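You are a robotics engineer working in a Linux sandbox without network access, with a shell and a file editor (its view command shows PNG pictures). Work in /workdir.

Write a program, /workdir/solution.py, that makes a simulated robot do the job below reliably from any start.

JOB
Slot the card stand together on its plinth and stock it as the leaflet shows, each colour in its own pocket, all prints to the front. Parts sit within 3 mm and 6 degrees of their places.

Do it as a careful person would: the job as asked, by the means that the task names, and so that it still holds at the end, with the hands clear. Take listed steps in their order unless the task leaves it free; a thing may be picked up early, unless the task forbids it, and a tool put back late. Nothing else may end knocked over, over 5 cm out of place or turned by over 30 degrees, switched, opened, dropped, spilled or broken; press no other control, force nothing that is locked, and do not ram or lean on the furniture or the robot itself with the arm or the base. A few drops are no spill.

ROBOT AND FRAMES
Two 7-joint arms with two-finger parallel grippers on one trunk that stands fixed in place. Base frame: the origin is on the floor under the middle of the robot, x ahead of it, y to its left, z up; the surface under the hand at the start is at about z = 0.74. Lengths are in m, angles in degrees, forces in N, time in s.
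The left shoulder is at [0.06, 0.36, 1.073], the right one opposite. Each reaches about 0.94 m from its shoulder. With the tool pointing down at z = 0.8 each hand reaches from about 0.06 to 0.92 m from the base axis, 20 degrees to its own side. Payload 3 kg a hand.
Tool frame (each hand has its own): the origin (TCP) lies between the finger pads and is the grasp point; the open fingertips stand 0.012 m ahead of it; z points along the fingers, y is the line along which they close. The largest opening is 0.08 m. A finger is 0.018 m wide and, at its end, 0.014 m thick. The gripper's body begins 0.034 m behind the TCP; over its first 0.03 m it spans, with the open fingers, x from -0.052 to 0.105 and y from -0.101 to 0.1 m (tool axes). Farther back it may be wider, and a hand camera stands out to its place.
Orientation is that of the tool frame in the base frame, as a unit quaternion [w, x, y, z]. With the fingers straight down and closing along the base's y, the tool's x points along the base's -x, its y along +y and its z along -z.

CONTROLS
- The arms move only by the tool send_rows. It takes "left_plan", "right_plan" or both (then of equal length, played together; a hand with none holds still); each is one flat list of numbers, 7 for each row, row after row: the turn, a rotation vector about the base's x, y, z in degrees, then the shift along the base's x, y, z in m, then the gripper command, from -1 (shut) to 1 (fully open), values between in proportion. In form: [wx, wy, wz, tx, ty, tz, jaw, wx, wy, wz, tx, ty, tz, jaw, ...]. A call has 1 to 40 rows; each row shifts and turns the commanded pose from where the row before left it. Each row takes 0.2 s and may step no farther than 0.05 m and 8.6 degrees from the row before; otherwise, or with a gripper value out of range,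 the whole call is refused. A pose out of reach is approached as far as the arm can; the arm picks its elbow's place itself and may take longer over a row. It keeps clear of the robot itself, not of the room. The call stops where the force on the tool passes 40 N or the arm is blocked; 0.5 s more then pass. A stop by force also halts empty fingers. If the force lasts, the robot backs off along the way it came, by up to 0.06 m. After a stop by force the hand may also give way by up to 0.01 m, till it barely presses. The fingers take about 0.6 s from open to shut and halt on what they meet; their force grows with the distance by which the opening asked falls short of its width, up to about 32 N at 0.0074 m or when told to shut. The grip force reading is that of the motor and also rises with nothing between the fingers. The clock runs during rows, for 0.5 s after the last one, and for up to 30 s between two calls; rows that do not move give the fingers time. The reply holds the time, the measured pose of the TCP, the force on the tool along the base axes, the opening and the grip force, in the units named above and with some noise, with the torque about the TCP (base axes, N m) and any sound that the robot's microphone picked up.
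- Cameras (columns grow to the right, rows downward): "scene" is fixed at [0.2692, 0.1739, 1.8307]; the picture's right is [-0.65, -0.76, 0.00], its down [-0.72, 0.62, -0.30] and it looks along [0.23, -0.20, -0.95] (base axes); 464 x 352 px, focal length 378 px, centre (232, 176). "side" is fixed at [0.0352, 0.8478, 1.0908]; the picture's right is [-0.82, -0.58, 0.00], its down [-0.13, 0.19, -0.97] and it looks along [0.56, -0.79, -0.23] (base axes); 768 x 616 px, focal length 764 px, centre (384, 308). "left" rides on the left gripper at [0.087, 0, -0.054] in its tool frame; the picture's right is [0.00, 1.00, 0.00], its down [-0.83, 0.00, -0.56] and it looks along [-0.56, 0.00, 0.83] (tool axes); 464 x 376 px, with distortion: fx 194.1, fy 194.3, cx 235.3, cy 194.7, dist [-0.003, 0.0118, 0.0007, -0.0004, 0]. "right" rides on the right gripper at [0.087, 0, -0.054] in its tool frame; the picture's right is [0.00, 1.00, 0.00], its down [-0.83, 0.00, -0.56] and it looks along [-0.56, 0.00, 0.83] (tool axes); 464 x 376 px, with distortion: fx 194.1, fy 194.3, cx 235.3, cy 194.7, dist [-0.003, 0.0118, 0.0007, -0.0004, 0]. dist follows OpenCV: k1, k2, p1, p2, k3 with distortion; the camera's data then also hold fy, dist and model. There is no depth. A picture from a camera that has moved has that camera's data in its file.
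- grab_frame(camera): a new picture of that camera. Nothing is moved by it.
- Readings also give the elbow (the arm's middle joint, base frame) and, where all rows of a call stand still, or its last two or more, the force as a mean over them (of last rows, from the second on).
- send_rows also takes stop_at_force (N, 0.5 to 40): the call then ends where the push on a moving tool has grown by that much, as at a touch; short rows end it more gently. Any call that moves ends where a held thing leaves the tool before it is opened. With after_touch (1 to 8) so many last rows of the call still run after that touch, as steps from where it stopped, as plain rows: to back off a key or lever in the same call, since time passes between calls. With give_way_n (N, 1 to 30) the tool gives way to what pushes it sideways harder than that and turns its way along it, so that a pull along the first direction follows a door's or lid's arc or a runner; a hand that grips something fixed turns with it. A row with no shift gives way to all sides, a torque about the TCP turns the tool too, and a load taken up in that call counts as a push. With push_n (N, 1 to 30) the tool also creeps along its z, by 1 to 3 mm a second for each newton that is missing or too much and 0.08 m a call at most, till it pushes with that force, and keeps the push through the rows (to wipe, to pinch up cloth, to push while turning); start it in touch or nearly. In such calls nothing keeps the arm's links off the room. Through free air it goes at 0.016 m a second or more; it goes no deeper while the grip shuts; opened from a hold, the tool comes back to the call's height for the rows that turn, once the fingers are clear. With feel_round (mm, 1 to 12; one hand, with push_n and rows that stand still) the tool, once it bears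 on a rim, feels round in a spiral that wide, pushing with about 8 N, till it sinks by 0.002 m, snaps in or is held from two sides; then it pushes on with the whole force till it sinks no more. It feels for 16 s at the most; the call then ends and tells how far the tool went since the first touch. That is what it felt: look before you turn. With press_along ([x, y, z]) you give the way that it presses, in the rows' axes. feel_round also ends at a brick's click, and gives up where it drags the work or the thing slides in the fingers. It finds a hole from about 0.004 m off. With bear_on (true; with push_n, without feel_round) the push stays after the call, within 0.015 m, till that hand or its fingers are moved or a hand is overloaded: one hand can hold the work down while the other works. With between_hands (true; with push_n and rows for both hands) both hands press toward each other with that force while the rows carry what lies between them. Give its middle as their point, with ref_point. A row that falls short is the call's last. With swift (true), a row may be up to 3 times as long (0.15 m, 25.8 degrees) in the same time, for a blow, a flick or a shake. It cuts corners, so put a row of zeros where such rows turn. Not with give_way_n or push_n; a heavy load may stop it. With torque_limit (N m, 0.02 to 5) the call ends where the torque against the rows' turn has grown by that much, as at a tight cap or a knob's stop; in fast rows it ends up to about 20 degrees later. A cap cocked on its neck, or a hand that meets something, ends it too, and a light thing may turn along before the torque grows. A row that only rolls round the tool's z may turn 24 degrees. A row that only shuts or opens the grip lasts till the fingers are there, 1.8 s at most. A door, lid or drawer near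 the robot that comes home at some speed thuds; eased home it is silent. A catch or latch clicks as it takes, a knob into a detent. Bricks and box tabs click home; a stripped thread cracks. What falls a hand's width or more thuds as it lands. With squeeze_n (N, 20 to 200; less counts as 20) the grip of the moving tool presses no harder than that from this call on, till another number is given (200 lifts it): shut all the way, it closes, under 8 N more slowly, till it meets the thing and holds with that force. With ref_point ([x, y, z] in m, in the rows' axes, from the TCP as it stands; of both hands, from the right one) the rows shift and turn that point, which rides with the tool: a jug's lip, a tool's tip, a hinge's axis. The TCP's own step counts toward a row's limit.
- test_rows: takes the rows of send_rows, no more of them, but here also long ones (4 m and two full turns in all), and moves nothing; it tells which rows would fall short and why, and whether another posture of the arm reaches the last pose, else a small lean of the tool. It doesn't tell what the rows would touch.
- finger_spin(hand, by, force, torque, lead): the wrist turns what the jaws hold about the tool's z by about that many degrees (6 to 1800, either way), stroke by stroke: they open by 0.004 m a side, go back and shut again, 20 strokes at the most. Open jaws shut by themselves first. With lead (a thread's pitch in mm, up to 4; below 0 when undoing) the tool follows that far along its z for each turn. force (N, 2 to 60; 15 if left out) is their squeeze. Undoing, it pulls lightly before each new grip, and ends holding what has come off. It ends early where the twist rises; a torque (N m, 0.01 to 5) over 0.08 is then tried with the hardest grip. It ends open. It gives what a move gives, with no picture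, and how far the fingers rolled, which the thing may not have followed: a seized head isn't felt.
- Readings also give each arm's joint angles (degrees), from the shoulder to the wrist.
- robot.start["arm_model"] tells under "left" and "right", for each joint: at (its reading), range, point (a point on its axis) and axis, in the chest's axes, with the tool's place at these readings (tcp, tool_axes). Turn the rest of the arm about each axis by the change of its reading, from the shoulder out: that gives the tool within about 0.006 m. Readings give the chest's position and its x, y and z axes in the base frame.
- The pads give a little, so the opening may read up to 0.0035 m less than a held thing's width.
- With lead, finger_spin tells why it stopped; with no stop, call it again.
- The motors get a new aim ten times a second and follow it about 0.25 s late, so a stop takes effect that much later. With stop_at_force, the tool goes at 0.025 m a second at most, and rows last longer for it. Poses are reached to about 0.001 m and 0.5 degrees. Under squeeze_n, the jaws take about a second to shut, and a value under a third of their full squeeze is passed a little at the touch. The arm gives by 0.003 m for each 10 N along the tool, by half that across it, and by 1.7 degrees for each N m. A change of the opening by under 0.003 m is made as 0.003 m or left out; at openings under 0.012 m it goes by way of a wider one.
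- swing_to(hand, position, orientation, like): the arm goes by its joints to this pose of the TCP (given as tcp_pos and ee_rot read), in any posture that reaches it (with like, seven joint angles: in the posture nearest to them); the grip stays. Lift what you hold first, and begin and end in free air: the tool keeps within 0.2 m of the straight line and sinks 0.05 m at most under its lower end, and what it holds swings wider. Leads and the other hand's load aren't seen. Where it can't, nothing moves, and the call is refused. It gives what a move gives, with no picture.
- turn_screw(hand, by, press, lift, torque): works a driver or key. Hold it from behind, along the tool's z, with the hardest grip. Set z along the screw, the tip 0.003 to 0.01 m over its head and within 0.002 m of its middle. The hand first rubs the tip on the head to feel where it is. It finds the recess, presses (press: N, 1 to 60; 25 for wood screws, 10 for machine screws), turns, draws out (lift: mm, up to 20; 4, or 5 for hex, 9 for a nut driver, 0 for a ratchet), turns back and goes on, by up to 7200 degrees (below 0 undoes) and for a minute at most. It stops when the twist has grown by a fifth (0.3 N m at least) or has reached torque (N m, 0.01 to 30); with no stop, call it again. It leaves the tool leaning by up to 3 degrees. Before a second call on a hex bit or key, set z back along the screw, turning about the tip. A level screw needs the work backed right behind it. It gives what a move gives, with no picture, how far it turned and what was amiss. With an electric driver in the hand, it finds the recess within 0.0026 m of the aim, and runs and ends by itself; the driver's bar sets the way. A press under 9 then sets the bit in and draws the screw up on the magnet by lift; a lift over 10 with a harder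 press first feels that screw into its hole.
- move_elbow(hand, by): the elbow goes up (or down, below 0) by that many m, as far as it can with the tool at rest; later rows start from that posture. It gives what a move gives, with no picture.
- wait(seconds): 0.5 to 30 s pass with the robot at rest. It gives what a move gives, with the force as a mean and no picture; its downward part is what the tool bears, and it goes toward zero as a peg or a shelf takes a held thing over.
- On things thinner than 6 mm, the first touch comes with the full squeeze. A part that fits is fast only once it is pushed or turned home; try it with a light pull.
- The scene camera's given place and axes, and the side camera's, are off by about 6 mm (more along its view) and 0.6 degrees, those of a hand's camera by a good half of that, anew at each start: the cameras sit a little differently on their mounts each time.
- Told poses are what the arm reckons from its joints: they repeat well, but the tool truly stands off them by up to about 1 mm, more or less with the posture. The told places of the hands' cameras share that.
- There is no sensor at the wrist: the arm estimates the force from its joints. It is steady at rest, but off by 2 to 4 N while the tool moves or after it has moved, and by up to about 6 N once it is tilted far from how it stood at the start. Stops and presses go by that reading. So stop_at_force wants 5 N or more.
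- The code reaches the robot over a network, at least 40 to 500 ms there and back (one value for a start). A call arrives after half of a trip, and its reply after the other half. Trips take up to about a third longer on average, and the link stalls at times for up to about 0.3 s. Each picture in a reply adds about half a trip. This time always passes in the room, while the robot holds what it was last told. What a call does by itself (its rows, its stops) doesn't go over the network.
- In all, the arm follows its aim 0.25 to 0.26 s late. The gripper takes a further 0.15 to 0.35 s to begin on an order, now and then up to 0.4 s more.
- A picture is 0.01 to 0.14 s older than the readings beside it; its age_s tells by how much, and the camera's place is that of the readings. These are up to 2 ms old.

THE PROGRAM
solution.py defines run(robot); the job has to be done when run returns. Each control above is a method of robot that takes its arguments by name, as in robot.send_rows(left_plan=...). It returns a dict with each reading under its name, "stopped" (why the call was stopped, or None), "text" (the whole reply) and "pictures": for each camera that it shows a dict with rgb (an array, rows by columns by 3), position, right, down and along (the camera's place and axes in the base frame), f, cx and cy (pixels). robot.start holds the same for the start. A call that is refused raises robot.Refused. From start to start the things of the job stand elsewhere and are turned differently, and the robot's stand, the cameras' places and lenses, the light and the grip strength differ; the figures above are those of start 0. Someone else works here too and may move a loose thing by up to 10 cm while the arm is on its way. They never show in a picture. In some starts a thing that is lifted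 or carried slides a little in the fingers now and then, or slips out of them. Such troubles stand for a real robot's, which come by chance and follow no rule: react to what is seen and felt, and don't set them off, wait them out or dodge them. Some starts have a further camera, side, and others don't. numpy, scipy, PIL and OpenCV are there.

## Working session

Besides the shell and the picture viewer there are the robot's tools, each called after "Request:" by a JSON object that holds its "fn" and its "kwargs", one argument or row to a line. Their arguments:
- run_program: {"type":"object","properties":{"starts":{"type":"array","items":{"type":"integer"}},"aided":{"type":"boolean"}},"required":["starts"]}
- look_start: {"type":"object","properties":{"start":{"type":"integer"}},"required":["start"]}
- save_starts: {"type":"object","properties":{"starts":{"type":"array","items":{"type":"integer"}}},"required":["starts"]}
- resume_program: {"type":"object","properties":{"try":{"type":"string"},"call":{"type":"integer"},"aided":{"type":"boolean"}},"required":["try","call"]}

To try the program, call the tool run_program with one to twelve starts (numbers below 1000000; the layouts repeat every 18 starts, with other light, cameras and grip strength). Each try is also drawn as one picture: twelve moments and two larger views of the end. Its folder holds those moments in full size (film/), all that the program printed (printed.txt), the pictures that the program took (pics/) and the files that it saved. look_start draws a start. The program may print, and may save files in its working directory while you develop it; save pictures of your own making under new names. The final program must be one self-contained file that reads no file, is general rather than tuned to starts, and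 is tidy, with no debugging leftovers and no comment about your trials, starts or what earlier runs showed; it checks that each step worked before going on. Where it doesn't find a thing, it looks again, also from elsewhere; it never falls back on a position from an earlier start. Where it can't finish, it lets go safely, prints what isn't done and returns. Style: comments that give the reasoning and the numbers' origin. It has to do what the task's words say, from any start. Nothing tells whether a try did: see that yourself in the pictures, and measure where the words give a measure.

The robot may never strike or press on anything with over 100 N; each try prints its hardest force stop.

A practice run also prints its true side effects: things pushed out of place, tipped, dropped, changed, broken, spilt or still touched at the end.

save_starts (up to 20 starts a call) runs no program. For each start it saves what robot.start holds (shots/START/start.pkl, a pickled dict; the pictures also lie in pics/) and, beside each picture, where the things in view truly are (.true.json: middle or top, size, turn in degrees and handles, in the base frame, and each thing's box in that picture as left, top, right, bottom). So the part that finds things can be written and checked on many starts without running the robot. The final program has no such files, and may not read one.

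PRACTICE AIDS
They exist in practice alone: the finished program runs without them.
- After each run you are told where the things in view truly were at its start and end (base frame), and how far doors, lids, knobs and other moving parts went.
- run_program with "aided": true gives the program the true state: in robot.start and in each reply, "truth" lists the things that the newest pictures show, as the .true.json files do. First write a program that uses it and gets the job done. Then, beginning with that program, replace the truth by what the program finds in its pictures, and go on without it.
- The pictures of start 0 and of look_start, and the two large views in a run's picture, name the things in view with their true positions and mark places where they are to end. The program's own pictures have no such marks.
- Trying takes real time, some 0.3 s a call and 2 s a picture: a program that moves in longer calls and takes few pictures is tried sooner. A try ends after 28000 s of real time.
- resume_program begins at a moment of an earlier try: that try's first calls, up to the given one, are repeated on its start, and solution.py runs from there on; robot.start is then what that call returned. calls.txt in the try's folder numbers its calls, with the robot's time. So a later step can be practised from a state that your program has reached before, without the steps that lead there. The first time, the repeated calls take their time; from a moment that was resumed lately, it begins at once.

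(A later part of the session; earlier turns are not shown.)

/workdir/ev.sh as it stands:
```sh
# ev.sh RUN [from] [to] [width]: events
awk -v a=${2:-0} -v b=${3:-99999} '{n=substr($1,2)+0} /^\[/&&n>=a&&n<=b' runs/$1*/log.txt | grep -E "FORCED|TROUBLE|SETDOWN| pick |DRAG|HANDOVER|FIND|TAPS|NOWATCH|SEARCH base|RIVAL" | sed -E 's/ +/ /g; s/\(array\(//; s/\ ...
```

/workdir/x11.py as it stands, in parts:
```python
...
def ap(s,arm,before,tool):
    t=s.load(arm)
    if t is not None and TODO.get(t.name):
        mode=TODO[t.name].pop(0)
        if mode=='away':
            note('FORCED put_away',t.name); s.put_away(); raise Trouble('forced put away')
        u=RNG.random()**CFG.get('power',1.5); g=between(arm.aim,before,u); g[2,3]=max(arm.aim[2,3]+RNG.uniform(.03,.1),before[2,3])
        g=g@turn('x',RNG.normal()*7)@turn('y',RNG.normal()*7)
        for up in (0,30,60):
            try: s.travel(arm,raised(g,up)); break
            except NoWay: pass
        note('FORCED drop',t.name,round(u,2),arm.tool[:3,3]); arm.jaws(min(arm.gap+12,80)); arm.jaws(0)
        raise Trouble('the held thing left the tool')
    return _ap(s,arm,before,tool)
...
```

Request:
{"fn": "run_program", "kwargs": {
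  "starts": [96,97,98,99,100,101]
}}

```text
start 96: the program ran to its end; ended at 2714 s after 1272 calls; force stops 0; side effects: none; picture: runs/054_start96/film.png
truly, at the start (base frame, m): card stand plinth middle [0.571, 0.018, 0.748], turned -87.0 degrees; price sign middle [0.414, 0.271, 0.77], turned -74.0 degrees; low cross board middle [0.457, 0.283, 0.777], turned -74.0 degrees; cross board middle [0.5, 0.296, 0.792], turned -74.0 degrees; cross board middle [0.544, 0.308, 0.792], turned -74.0 degrees; tall cross board middle [0.587, 0.321, 0.797], turned -74.0 degrees; stepped cheek middle [0.63, 0.333, 0.802], turned -74.0 degrees; stepped cheek middle [0.673, 0.346, 0.802], turned -74.0 degrees; pocket shelf middle [0.395, -0.26, 0.778], turned -90.0 degrees; pocket shelf middle [0.454, -0.26, 0.778], turned -90.0 degrees; pocket shelf middle [0.513, -0.26, 0.778], turned -90.0 degrees; note card pack middle [0.746, -0.39, 0.79], turned 136.0 degrees; note card pack middle [0.766, -0.283, 0.79], turned 149.0 degrees; note card pack middle [0.572, -0.316, 0.798], turned -90.0 degrees; note card pack middle [0.724, -0.161, 0.796], turned -163.0 degrees; note card pack middle [0.628, -0.204, 0.798], turned -90.0 degrees
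truly, at the end (base frame, m): card stand plinth middle [0.571, 0.018, 0.748], turned -87.0 degrees; price sign middle [0.497, 0.014, 0.767], turned -87.0 degrees; low cross board middle [0.528, 0.015, 0.787], turned -86.0 degrees; cross board middle [0.565, 0.017, 0.802], turned -86.0 degrees; cross board middle [0.6, 0.019, 0.832], turned -87.0 degrees; tall cross board middle [0.636, 0.021, 0.867], turned -86.0 degrees; stepped cheek middle [0.587, -0.052, 0.799], turned 3.0 degrees; stepped cheek middle [0.578, 0.088, 0.799], turned 3.0 degrees; pocket shelf middle [0.582, 0.019, 0.842], turned 93.0 degrees; pocket shelf middle [0.618, 0.02, 0.872], turned -86.0 degrees; pocket shelf middle [0.547, 0.017, 0.812], turned -86.0 degrees; note card pack middle [0.746, -0.39, 0.79], turned 136.0 degrees; note card pack middle [0.766, -0.283, 0.79], turned 149.0 degrees; note card pack middle [0.572, -0.317, 0.798], turned -90.0 degrees; note card pack middle [0.725, -0.161, 0.795], turned -163.0 degrees; note card pack middle [0.628, -0.205, 0.798], turned -90.0 degrees
Stopped, since the test is over. Not done: pink pack, red pack, yellow pack, green pack, blue pack, purple pack.

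start 97: the program ran to its end; ended at 1197 s after 521 calls; force stops 0; side effects: stand board2 is still touched; picture: runs/054_start97/film.png
truly, at the start (base frame, m): card stand plinth middle [0.458, -0.002, 0.748], turned -102.0 degrees; price sign middle [0.315, 0.293, 0.77], turned -76.0 degrees; low cross board middle [0.358, 0.304, 0.777], turned -76.0 degrees; cross board middle [0.402, 0.314, 0.792], turned -76.0 degrees; cross board middle [0.446, 0.325, 0.792], turned -76.0 degrees; tall cross board middle [0.489, 0.336, 0.797], turned -76.0 degrees; stepped cheek middle [0.533, 0.347, 0.802], turned -76.0 degrees; stepped cheek middle [0.577, 0.357, 0.802], turned -76.0 degrees; pocket shelf middle [0.295, -0.31, 0.778], turned -90.0 degrees; pocket shelf middle [0.354, -0.31, 0.778], turned -90.0 degrees; pocket shelf middle [0.413, -0.31, 0.778], turned -90.0 degrees; note card pack middle [0.539, -0.397, 0.798], turned 96.0 degrees; note card pack middle [0.587, -0.335, 0.798], turned -81.0 degrees; note card pack middle [0.472, -0.366, 0.798], turned -90.0 degrees; note card pack middle [0.738, -0.367, 0.79], turned 32.0 degrees; note card pack middle [0.528, -0.254, 0.798], turned -90.0 degrees
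truly, at the end (base frame, m): card stand plinth middle [0.458, -0.003, 0.748], turned -102.0 degrees; price sign middle [0.316, 0.293, 0.77], turned -75.0 degrees; low cross board middle [0.417, 0.007, 0.787], turned -102.0 degrees; cross board middle [0.452, -0.001, 0.802], turned -103.0 degrees; cross board middle [0.193, 0.808, 1.062], turned -41.0 degrees; tall cross board middle [0.491, 0.336, 0.797], turned -75.0 degrees; stepped cheek middle [0.454, -0.073, 0.799], turned -12.0 degrees; stepped cheek middle [0.484, 0.063, 0.799], turned -12.0 degrees; pocket shelf middle [0.295, -0.31, 0.778], turned -90.0 degrees; pocket shelf middle [0.354, -0.31, 0.778], turned -90.0 degrees; pocket shelf middle [0.413, -0.31, 0.778], turned -90.0 degrees; note card pack middle [0.539, -0.397, 0.798], turned 96.0 degrees; note card pack middle [0.587, -0.335, 0.798], turned -81.0 degrees; note card pack middle [0.472, -0.366, 0.798], turned -90.0 degrees; note card pack middle [0.738, -0.367, 0.79], turned 32.0 degrees; note card pack middle [0.528, -0.254, 0.798], turned -90.0 degrees
Stopped, since the board 3 is not as it should be. Not done: price sign, board 3, board 4, shelf 1, shelf 2, shelf 3, pink pack, red pack, yellow pack, green pack, blue pack, purple pack.

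start 98: the program ran to its end; ended at 2920 s after 1243 calls; force stops 0; side effects: none; picture: runs/054_start98/film.png
truly, at the start (base frame, m): card stand plinth middle [0.457, 0.035, 0.748], turned -95.0 degrees; price sign middle [0.324, 0.374, 0.77], turned -91.0 degrees; low cross board middle [0.369, 0.373, 0.777], turned -91.0 degrees; cross board middle [0.414, 0.372, 0.792], turned -91.0 degrees; cross board middle [0.459, 0.371, 0.792], turned -91.0 degrees; tall cross board middle [0.504, 0.369, 0.797], turned -91.0 degrees; stepped cheek middle [0.549, 0.368, 0.802], turned -91.0 degrees; stepped cheek middle [0.594, 0.367, 0.802], turned -91.0 degrees; pocket shelf middle [0.288, -0.308, 0.778], turned -89.0 degrees; pocket shelf middle [0.354, -0.26, 0.778], turned -90.0 degrees; pocket shelf middle [0.417, -0.24, 0.778], turned -79.0 degrees; note card pack middle [0.547, -0.447, 0.79], turned -71.0 degrees; note card pack middle [0.67, -0.212, 0.752], turned 98.0 degrees; note card pack middle [0.472, -0.316, 0.798], turned -90.0 degrees; note card pack middle [0.551, -0.111, 0.79], turned 180.0 degrees; note card pack middle [0.528, -0.204, 0.798], turned -90.0 degrees
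truly, at the end (base frame, m): card stand plinth middle [0.457, 0.039, 0.748], turned -94.0 degrees; price sign middle [0.324, 0.374, 0.77], turned -91.0 degrees; low cross board middle [0.414, 0.043, 0.787], turned -94.0 degrees; cross board middle [0.577, -0.077, 0.755], turned 5.0 degrees; cross board middle [0.459, 0.37, 0.792], turned -91.0 degrees; tall cross board middle [0.504, 0.369, 0.797], turned -91.0 degrees; stepped cheek middle [0.463, -0.029, 0.799], turned -4.0 degrees; stepped cheek middle [0.474, 0.11, 0.799], turned -4.0 degrees; pocket shelf middle [0.288, -0.308, 0.778], turned -89.0 degrees; pocket shelf middle [0.354, -0.26, 0.778], turned -90.0 degrees; pocket shelf middle [0.417, -0.24, 0.778], turned -79.0 degrees; note card pack middle [0.547, -0.447, 0.79], turned -71.0 degrees; note card pack middle [0.67, -0.212, 0.752], turned 98.0 degrees; note card pack middle [0.472, -0.316, 0.798], turned -90.0 degrees; note card pack middle [0.53, -0.141, 0.792], turned -180.0 degrees; note card pack middle [0.528, -0.205, 0.798], turned -90.0 degrees
Stopped, since there is no way to grasp the board 2. Not done: price sign, board 2, board 3, board 4, shelf 1, shelf 2, shelf 3, pink pack, red pack, yellow pack, green pack, blue pack, purple pack.

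start 99: the program ran to its end; ended at 640 s after 301 calls; force stops 15, the hardest at 64 N; side effects: none; picture: runs/054_start99/film.png
truly, at the start (base frame, m): card stand plinth middle [0.514, 0.102, 0.748], turned -87.0 degrees; price sign middle [0.358, 0.397, 0.77], turned -99.0 degrees; low cross board middle [0.403, 0.39, 0.777], turned -99.0 degrees; cross board middle [0.447, 0.383, 0.792], turned -99.0 degrees; cross board middle [0.492, 0.376, 0.792], turned -99.0 degrees; tall cross board middle [0.536, 0.369, 0.797], turned -99.0 degrees; stepped cheek middle [0.581, 0.362, 0.802], turned -99.0 degrees; stepped cheek middle [0.625, 0.356, 0.802], turned -99.0 degrees; pocket shelf middle [0.329, -0.284, 0.778], turned 105.0 degrees; pocket shelf middle [0.404, -0.26, 0.778], turned -90.0 degrees; pocket shelf middle [0.463, -0.26, 0.778], turned -90.0 degrees; note card pack middle [0.552, -0.443, 0.79], turned -148.0 degrees; note card pack middle [0.642, -0.18, 0.798], turned 139.0 degrees; note card pack middle [0.522, -0.316, 0.798], turned -90.0 degrees; note card pack middle [0.653, -0.297, 0.798], turned 14.0 degrees; note card pack middle [0.578, -0.204, 0.798], turned -90.0 degrees
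truly, at the end (base frame, m): card stand plinth middle [0.514, 0.102, 0.748], turned -87.0 degrees; price sign middle [0.503, 0.4, 0.77], turned -67.0 degrees; low cross board middle [0.545, 0.417, 0.777], turned -67.0 degrees; cross board middle [0.588, 0.436, 0.792], turned -67.0 degrees; cross board middle [0.63, 0.453, 0.792], turned -67.0 degrees; tall cross board middle [0.657, 0.504, 0.798], turned -67.0 degrees; stepped cheek middle [0.528, 0.03, 0.8], turned 3.0 degrees; stepped cheek middle [0.529, 0.525, 0.802], turned 24.0 degrees; pocket shelf middle [0.329, -0.284, 0.778], turned 105.0 degrees; pocket shelf middle [0.404, -0.26, 0.778], turned -90.0 degrees; pocket shelf middle [0.463, -0.26, 0.778], turned -90.0 degrees; note card pack middle [0.552, -0.443, 0.79], turned -148.0 degrees; note card pack middle [0.642, -0.18, 0.798], turned 139.0 degrees; note card pack middle [0.522, -0.316, 0.798], turned -90.0 degrees; note card pack middle [0.653, -0.297, 0.798], turned 14.0 degrees; note card pack middle [0.578, -0.204, 0.798], turned -90.0 degrees
Stopped, since stopped in row 1 (left hand): the force on the tool passed its limit at 56 N (the readings are from after the stop). Not done: price sign, board 1, board 2, board 3, board 4, cheek 2, shelf 1, shelf 2, shelf 3, pink pack, red pack, yellow pack, green pack, blue pack, purple pack.

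start 100: the program ran to its end; ended at 1622 s after 705 calls; force stops 0; side effects: stand board3 is still touched; picture: runs/054_start100/film.png
truly, at the start (base frame, m): card stand plinth middle [0.508, 0.081, 0.748], turned -93.0 degrees; price sign middle [0.382, 0.449, 0.77], turned -100.0 degrees; low cross board middle [0.427, 0.441, 0.777], turned -100.0 degrees; cross board middle [0.471, 0.434, 0.792], turned -100.0 degrees; cross board middle [0.515, 0.426, 0.792], turned -100.0 degrees; tall cross board middle [0.56, 0.419, 0.797], turned -100.0 degrees; stepped cheek middle [0.604, 0.411, 0.802], turned -100.0 degrees; stepped cheek middle [0.648, 0.404, 0.802], turned -100.0 degrees; pocket shelf middle [0.319, -0.251, 0.777], turned -106.0 degrees; pocket shelf middle [0.404, -0.21, 0.778], turned -90.0 degrees; pocket shelf middle [0.463, -0.21, 0.778], turned -90.0 degrees; note card pack middle [0.579, -0.221, 0.798], turned -107.0 degrees; note card pack middle [0.619, -0.06, 0.79], turned 4.0 degrees; note card pack middle [0.522, -0.266, 0.798], turned -90.0 degrees; note card pack middle [0.704, -0.221, 0.756], turned 142.0 degrees; note card pack middle [0.592, -0.132, 0.798], turned -153.0 degrees
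truly, at the end (base frame, m): card stand plinth middle [0.511, 0.073, 0.748], turned -92.0 degrees; price sign middle [0.384, 0.448, 0.77], turned -99.0 degrees; low cross board middle [0.467, 0.075, 0.787], turned -92.0 degrees; cross board middle [0.504, 0.073, 0.802], turned -92.0 degrees; cross board middle [0.54, 0.072, 0.832], turned -92.0 degrees; tall cross board middle [0.136, 0.687, 1.071], turned -11.0 degrees; stepped cheek middle [0.519, 0.002, 0.799], turned -2.0 degrees; stepped cheek middle [0.524, 0.142, 0.799], turned -2.0 degrees; pocket shelf middle [0.319, -0.251, 0.777], turned -106.0 degrees; pocket shelf middle [0.404, -0.21, 0.778], turned -90.0 degrees; pocket shelf middle [0.463, -0.21, 0.778], turned -90.0 degrees; note card pack middle [0.579, -0.221, 0.798], turned -107.0 degrees; note card pack middle [0.619, -0.06, 0.79], turned 4.0 degrees; note card pack middle [0.522, -0.266, 0.798], turned -90.0 degrees; note card pack middle [0.704, -0.221, 0.756], turned 142.0 degrees; note card pack middle [0.592, -0.132, 0.798], turned -153.0 degrees
Stopped, since the board 4 is not as it should be. Not done: price sign, board 4, shelf 1, shelf 2, shelf 3, pink pack, red pack, yellow pack, green pack, blue pack, purple pack.

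start 101: the program ran to its end; ended at 1614 s after 796 calls; force stops 0; side effects: stand board1 on the floor; picture: runs/054_start101/film.png
truly, at the start (base frame, m): card stand plinth middle [0.508, 0.077, 0.748], turned -92.0 degrees; price sign middle [0.371, 0.397, 0.77], turned -105.0 degrees; low cross board middle [0.415, 0.385, 0.777], turned -105.0 degrees; cross board middle [0.458, 0.374, 0.792], turned -105.0 degrees; cross board middle [0.502, 0.362, 0.792], turned -105.0 degrees; tall cross board middle [0.545, 0.35, 0.797], turned -105.0 degrees; stepped cheek middle [0.589, 0.339, 0.802], turned -105.0 degrees; stepped cheek middle [0.632, 0.327, 0.802], turned -105.0 degrees; pocket shelf middle [0.345, -0.21, 0.778], turned -90.0 degrees; pocket shelf middle [0.404, -0.21, 0.778], turned -90.0 degrees; pocket shelf middle [0.463, -0.21, 0.778], turned -90.0 degrees; note card pack middle [0.555, -0.375, 0.765], turned -55.0 degrees; note card pack middle [0.641, -0.176, 0.798], turned 122.0 degrees; note card pack middle [0.457, -0.4, 0.752], turned 163.0 degrees; note card pack middle [0.77, -0.279, 0.79], turned -70.0 degrees; note card pack middle [0.578, -0.154, 0.798], turned -90.0 degrees
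truly, at the end (base frame, m): card stand plinth middle [0.499, 0.066, 0.748], turned -94.0 degrees; price sign middle [0.371, 0.397, 0.77], turned -105.0 degrees; low cross board middle [0.456, 0.069, 0.787], turned -94.0 degrees; cross board middle [0.21, 0.324, 0.002], turned 39.0 degrees; cross board middle [0.503, 0.361, 0.792], turned -105.0 degrees; tall cross board middle [0.547, 0.349, 0.798], turned -105.0 degrees; stepped cheek middle [0.505, -0.004, 0.799], turned -4.0 degrees; stepped cheek middle [0.514, 0.136, 0.8], turned -4.0 degrees; pocket shelf middle [0.345, -0.21, 0.778], turned -90.0 degrees; pocket shelf middle [0.404, -0.21, 0.778], turned -90.0 degrees; pocket shelf middle [0.463, -0.21, 0.778], turned -90.0 degrees; note card pack middle [0.555, -0.375, 0.765], turned -55.0 degrees; note card pack middle [0.641, -0.176, 0.798], turned 122.0 degrees; note card pack middle [0.457, -0.4, 0.752], turned 163.0 degrees; note card pack middle [0.77, -0.279, 0.79], turned -70.0 degrees; note card pack middle [0.578, -0.154, 0.798], turned -90.0 degrees
Stopped, since the board 2 is not to be found. Not done: price sign, board 2, board 3, board 4, shelf 1, shelf 2, shelf 3, pink pack, red pack, yellow pack, green pack, blue pack, purple pack.
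```

```bash
cd /workdir; for s in 96 97 99 100; do echo == $s; bash ev.sh 054_start$s 52 9999 96 | grep -v "FIND outline.*True\|pick.*w 5 .*lean \[-\?0. -\?0. -1" | sed -E 's/ (left|right) cost/ c/; s/ open [0-9]+//; s/ at \[[^]]*\]//; s/the held thing left the tool/slip/' | uniq -f1 | head -42; done
```

```text
== 96
[95] FORCED drop cheek 2 0.23 [0.67 0.26 0.94]
[97] !! insert : slip
[106] FIND cheek 2 True [695, 300, 766] [0.98, -0.22, -0.04]
[110] DRAG cheek 2 left [24.31 -137 0. ]
[129] FIND cheek 2 True [721, 166 , 747] [1. , -0.06, -0.01]
[133] pick cheek 2 c 5.6 w 37 lean [-0.02 0.06 -1. ]
[141] SETDOWN cheek 2 [0.85 0.42 0.74] [1. 0. 0.]
[159] pick cheek 2 c 6.5 w 47 lean [0.61 -0.35 -0.71]
[167] SETDOWN cheek 2 [0.61 0.45 0.75] [0.16 0. 0.99]
[176] RIVAL cheek 2 [-6.94 0.19 1.16 -0.02 4.63 0.19]
[185] pick cheek 2 c 1.0 w 5 lean [-0.05 0.16 -0.99]
[231] FORCED drop board 1 0.58 [0.5 0.13 0.92]
[233] !! insert : slip
[245] FIND board 1 True [462 , 135, 750] [0.01, 1. , -0. ]
[252] DRAG board 1 right [-61.28 -51.42 0. ]
[271] pick board 1 c 4.7 w 58 lean [0. 0. -1.]
[279] !! pick : the fingers missed the board 1
[298] FIND board 1 True [398, 89.44, 749] [0.03, 0.99, 0.16]
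[304] pick board 1 c 6.0 w 58 lean [0.09 0.02 -1. ]
[315] SETDOWN board 1 [0.63 -0.51 0.74] [0. 1. 0.]
[334] pick board 1 c 5.9 w 58 lean [0. 0. -1.]
[342] HANDOVER board 1 [0.54 0.07 1.02] [0. 0.77 0.64]
[373] RIVAL board 1 [-0.53 -0.06 -6.49 -0.05 1.18 -0.02]
[430] FORCED drop board 3 0.84 [0.59 0.06 0.97]
[432] !! insert : slip
[442] FIND board 3 False 
[442] FIND outline board 3 False 
[448] FIND board 3 True [390, 42.38, 829] [-0.49, -0.49, 0.72]
[448] FIND outline board 3 False 
[461] FIND board 3 False 
[461] FIND outline board 3 False 
[467] FIND board 3 False 
[467] FIND outline board 3 False 
[493] FIND board 3 False 
[521] !! search : the board 3 is not to be found
[528] FIND board 3 False 
[528] FIND outline board 3 False 
[534] FIND board 3 False 
[534] FIND outline board 3 False 
[561] FIND board 3 False 
[589] !! search : the board 3 is not to be found
[596] FIND board 3 False 
== 97
[70] FORCED drop cheek 1 0.4 [0.52 0.15 0.97]
[72] !! insert : slip
[82] FIND cheek 1 True [522, 219, 751 ] [1. , -0.03, 0.02]
[87] DRAG cheek 1 right [46. -38.71 -4.78]
[114] FIND cheek 1 True [564, 186, 743] [1., 0., 0.]
[118] pick cheek 1 c 6.7 w 47 lean [0. 0. -1.]
[127] SETDOWN cheek 1 [0.76 0.42 0.74] [1. 0. 0.]
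[138] RIVAL cheek 1 [-6.86 -0.63 0.26 -0.02 4.54 -0.17]
[147] pick cheek 1 c 6.6 w 47 lean [0.54 -0.3 -0.79]
[155] SETDOWN cheek 1 [0.52 0.46 0.75] [0.16 0. 0.99]
[162] RIVAL cheek 1 [-8.66 0.45 0.24 -0. 5.53 0.23]
[171] pick cheek 1 c 1.1 w 5 lean [-0.04 0.15 -0.99]
[309] FORCED drop board 3 0.76 [0.48 0.07 0.97]
[311] !! insert : slip
[321] FIND board 3 False 
[321] FIND outline board 3 False 
[329] FIND board 3 False 
[329] FIND outline board 3 False 
[355] FIND board 3 False 
[383] !! search : the board 3 is not to be found
[390] FIND board 3 False 
[395] DRAG board 3 left [40. 0. 0.]
[423] FIND board 3 True [565, 150, 756] [-0.04, -1. , 0.03]
[430] DRAG board 3 left [107 89.99 0. ]
[455] FIND board 3 False 
[459] pick board 3 c 8.9 w 27 lean [-0. 0. -1.]
[468] HANDOVER board 3 [0.55 0.09 1.02] [0. -0.85 0.53]
[476] !! hand_over : the board 3 is not as it should be
[476] HANDOVER board 3 [0.56 0.07 1.02] [0. -0.85 0.53]
[488] !! hand_over : the board 3 is not as it should be
[488] HANDOVER board 3 [0.55 0.09 1.02] [0. -0.85 0.53]
[496] !! hand_over : the board 3 is not as it should be
[496] HANDOVER board 3 [0.55 0.09 1.02] [0. -0.85 0.53]
[505] !! hand_over : the board 3 is not as it should be
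[505] HANDOVER board 3 [0.55 0.09 1.02] [0. -0.85 0.53]
[511] !! hand_over : the board 3 is not as it should be
[511] HANDOVER board 3 [0.55 0.09 1.02] [0. -0.85 0.53]
[517] !! hand_over : the board 3 is not as it should be
== 99
[63] FORCED drop cheek 1 0.08 [0.57 0.3 0.96]
[65] !! insert : slip
[74] FIND cheek 1 True [542, 286, 759] [-0.98, -0.21, -0.04]
[83] SETDOWN cheek 2 [0.45 0.5 0.75] [-0.16 0. 0.99]
[96] DRAG cheek 1 left [80. 0. 0.]
[115] FIND cheek 1 True [618, 280, 758] [-0.98, -0.2 , -0.06]
[119] pick cheek 1 c 5.8 w 67 lean [0.01 0.21 -0.98]
[120] !! pick : stopped (left hand): the force on the tool passed its limit at 48 N (the reading
[124] pick cheek 1 c 5.7 w 67 lean [-0.04 0.2 -0.98]
[126] !! pick : stopped in row 4 (left hand): the force on the tool passed its limit at 58 N (th
[130] pick cheek 1 c 5.7 w 67 lean [-0.04 0.2 -0.98]
[132] !! pick : stopped in row 4 (left hand): the force on the tool passed its limit at 64 N (th
[136] pick cheek 1 c 5.8 w 67 lean [0. 0.21 -0.98]
[146] SETDOWN cheek 1 [0.83 0.43 0.74] [-1. 0. 0.]
[171] FIND cheek 1 True [800, 480, 757] [-0.98, 0.07, 0.2 ]
[175] pick cheek 1 c 4.9 w 47 lean [0.23 -0.49 -0.84]
[217] FIND cheek 2 True [497 , 526, 802] [-0.14, 0. , 0.99]
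[222] !! inspect : stopped in row 4 (left hand): the force on the tool passed its limit at 50 N 
[229] !! inspect : stopped in row 1 (left hand): the force on the tool passed its limit at 51 N 
[236] !! inspect : stopped in row 1 (left hand): the force on the tool passed its limit at 56 N 
[243] !! inspect : stopped in row 1 (left hand): the force on the tool passed its limit at 47 N 
[250] !! inspect : stopped in row 1 (left hand): the force on the tool passed its limit at 49 N 
[257] !! inspect : stopped in row 1 (left hand): the force on the tool passed its limit at 40 N 
[264] !! inspect : stopped in row 1 (left hand): the force on the tool passed its limit at 48 N 
[285] !! inspect : stopped in row 1 (left hand): the force on the tool passed its limit at 47 N 
[292] !! inspect : stopped in row 1 (left hand): the force on the tool passed its limit at 52 N 
[298] !! inspect : stopped in row 1 (left hand): the force on the tool passed its limit at 56 N 
== 100
[66] FORCED drop cheek 1 0.03 [0.6 0.37 0.93]
[68] !! insert : slip
[78] FIND cheek 1 True [632 , 360 , 803] [0.65, -0.25, 0.71]
[80] pick cheek 2 c 1.2 w 5 lean [-0.02 0.01 -1. ]
[87] SETDOWN cheek 2 [0.48 0.55 0.75] [-0.16 0. 0.99]
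[106] FIND cheek 1 True [650, 358, 765] [0.97, -0.24, -0.03]
[111] DRAG cheek 1 left [-20.84 -118 0. ]
[130] FIND cheek 1 True [628, 248, 749] [0.99, -0.1 , 0.05]
[136] pick cheek 1 c 5.3 w 47 lean [-0.49 0.08 -0.87]
[144] !! pick : the fingers missed the cheek 1
[158] FIND cheek 1 True [629, 230, 748] [0.99, -0.09, 0.06]
[162] pick cheek 1 c 6.0 w 67 lean [0.03 0.07 -1. ]
[171] SETDOWN cheek 1 [0.85 0.42 0.74] [1. 0. 0.]
[188] pick cheek 1 c 6.4 w 47 lean [0.62 -0.34 -0.71]
[196] SETDOWN cheek 1 [0.64 0.52 0.75] [0.16 -0. 0.99]
[215] pick cheek 1 c 1.3 w 5 lean [0.03 0.17 -0.98]
[241] TAPS cheek 1 10.9
[274] TAPS cheek 1 9.7
[307] TAPS cheek 1 9.1
[340] TAPS cheek 1 8.3
[367] !! insert : the cheek 1 does not go in
[375] !! measure : the stand is not as it was
[375] SEARCH base plinth
[403] TAPS cheek 1 9.5
[424] pick cheek 2 c 0.9 w 5 lean [0.03 0.16 -0.99]
[463] FORCED drop board 1 0.38 [0.44 0.3 0.92]
[465] !! insert : slip
[475] FIND board 1 True [438, 301, 748] [0.01, 0.99, -0.11]
[481] DRAG board 1 left [-76.72 -64.9 1. ]
[495] pick board 1 c 6.0 w 58 lean [0. -0. -1.]
[504] HANDOVER board 1 [0.54 0.07 1.02] [0. 0.85 0.53]
[616] FORCED drop board 4 0.49 [0.57 0.25 1.01]
[618] !! insert : slip
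[628] FIND board 4 True [563, 253, 754] [-0.04, -1. , 0.02]
[632] DRAG board 4 left [40. 0. 0.]
[644] pick board 4 c 7.6 w 27 lean [0.23 -0.06 -0.97]
[654] HANDOVER board 4 [0.48 -0.07 1.01] [0. 0.77 0.64]
[662] RIVAL board 4 [2.72 -2.82 -1.91 -0.16 -1.55 1.42]
[662] !! hand_over : the board 4 is not as it should be
[662] HANDOVER board 4 [0.48 -0.07 1.01] [0. 0.77 0.64]
[670] !! hand_over : the board 4 is not as it should be
[670] HANDOVER board 4 [0.48 -0.07 1.01] [0. 0.77 0.64]
```

```bash
cd /workdir && ls && wc -l src/*.py && cat drop.json && ls runs 2>/dev/null | tail -20; cat ev.sh; cat sl.sh
```

```text
__pycache__
b0_flat.txt
b1_flat.txt
bench.py
build.py
cal0.pkl
cal1.pkl
chk.py
core0.py
data
det.sh
dev.py
devlib.py
drop.json
e1.py
e10.py
e11.py
e12.py
e13.py
e14.py
e15.py
e16.py
e17.py
e18.py
e19.py
e2.py
e20.py
e21.py
e22.py
e23.py
e24.py
e25.py
e26.py
e27.py
e28.py
e29.py
e3.py
e30.py
e4.py
e5.py
e6.py
e7.py
e8.py
e9.py
ed.py
ev.sh
exp.py
faces.pkl
ins.sh
lg.sh
lib.py
libdev.py
log0.pkl
log1.pkl
m1.py
m2.py
meas.py
off.py
offd.py
par.sh
pics
resume.json
rs.py
runs
sh.sh
shots
sizes.py
sl.sh
slips.py
smoke.py
solution.py
src
src_bak1
src_bak10
src_bak2
src_bak3
src_bak4
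src_bak5
src_bak6
src_bak7
src_bak8
src_bak9
start0
t.py
t10.py
t100.py
t101.py
t102.py
t103.py
t104.py
t105.py
t106.py
t107.py
t11.py
t12.py
t13.py
t14.py
t15.py
t16.py
t17.py
t18.py
t19.py
t2.py
t20.py
t21.py
t22.py
t23.py
t24.py
t25.py
t26.py
t27.py
t28.py
t3.py
t30.py
t31.py
t32.py
t33.py
t34.py
t35.py
t36.py
t37.py
t38.py
t39.py
t4.py
t40.py
t41.py
t42.py
t43.py
t44.py
t45.py
t46.py
t5.py
t6.py
t69.py
t7.py
t8.py
t85.py
t87.py
t9.py
t90.py
t91.py
t92.py
t93.py
t94.py
t95.py
t96.py
t_det.py
tools.py
tpost.py
tr.sh
ttab.py
v
vend.py
vm.py
vo.py
vs.py
vv.py
x1.py
x10.py
x11.py
x2.py
x3.py
x4.py
x5.py
x6.py
x7.py
x8.py
x9.py
x_collect.py
    82 src/a_head.py
   127 src/b_parts.py
   138 src/c_body.py
   234 src/d_sight.py
   526 src/e_find.py
   103 src/f_arm.py
   245 src/g_cell.py
    81 src/h_plan.py
   276 src/i_watch.py
   788 src/j_job.py
  2600 total
{"seed":0,"until":"pack","pitch":1,"drag":1,"power":1.0,"drops":[[["cheek 1","cheek 2"],1,"drop"],[["board 1","board 2","board 3","board 4"],2,"drop"],[["price sign"],1,"drop"]]}
047_start85
048_start85
049_start85
050_start85
051_start85
052_start85
053_start88
053_start89
053_start90
053_start91
053_start92
053_start93
053_start94
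053_start95
054_start100
054_start101
054_start96
054_start97
054_start98
054_start99
# ev.sh RUN [from] [to] [width]: events
awk -v a=${2:-0} -v b=${3:-99999} '{n=substr($1,2)+0} /^\[/&&n>=a&&n<=b' runs/$1*/log.txt | grep -E "FORCED|TROUBLE|SETDOWN| pick |DRAG|HANDOVER|FIND|TAPS|NOWATCH|SEARCH base|RIVAL" | sed -E 's/ +/ /g; s/\(array\(//; s/\), array\(/ /; s/\)\)//; s/ dir .*lean/ lean/; s/TROUBLE in/!!/; s/([0-9]{3})\.[0-9]*/\1/g; s/\[ /[/g' | cut -c1-${4:-100}
sl () 
{ 
    awk -v a=$2 -v b=$3 '{n=substr($1,2)+0} n>=a&&n<=b' runs/$1/log.txt | sed -E "s/ eye .*//; s/stopped.*/STOP/; s/\{.*\} t [0-9.]+//; s/ +/ /g" | cut -c1-${4:-130}
}
```

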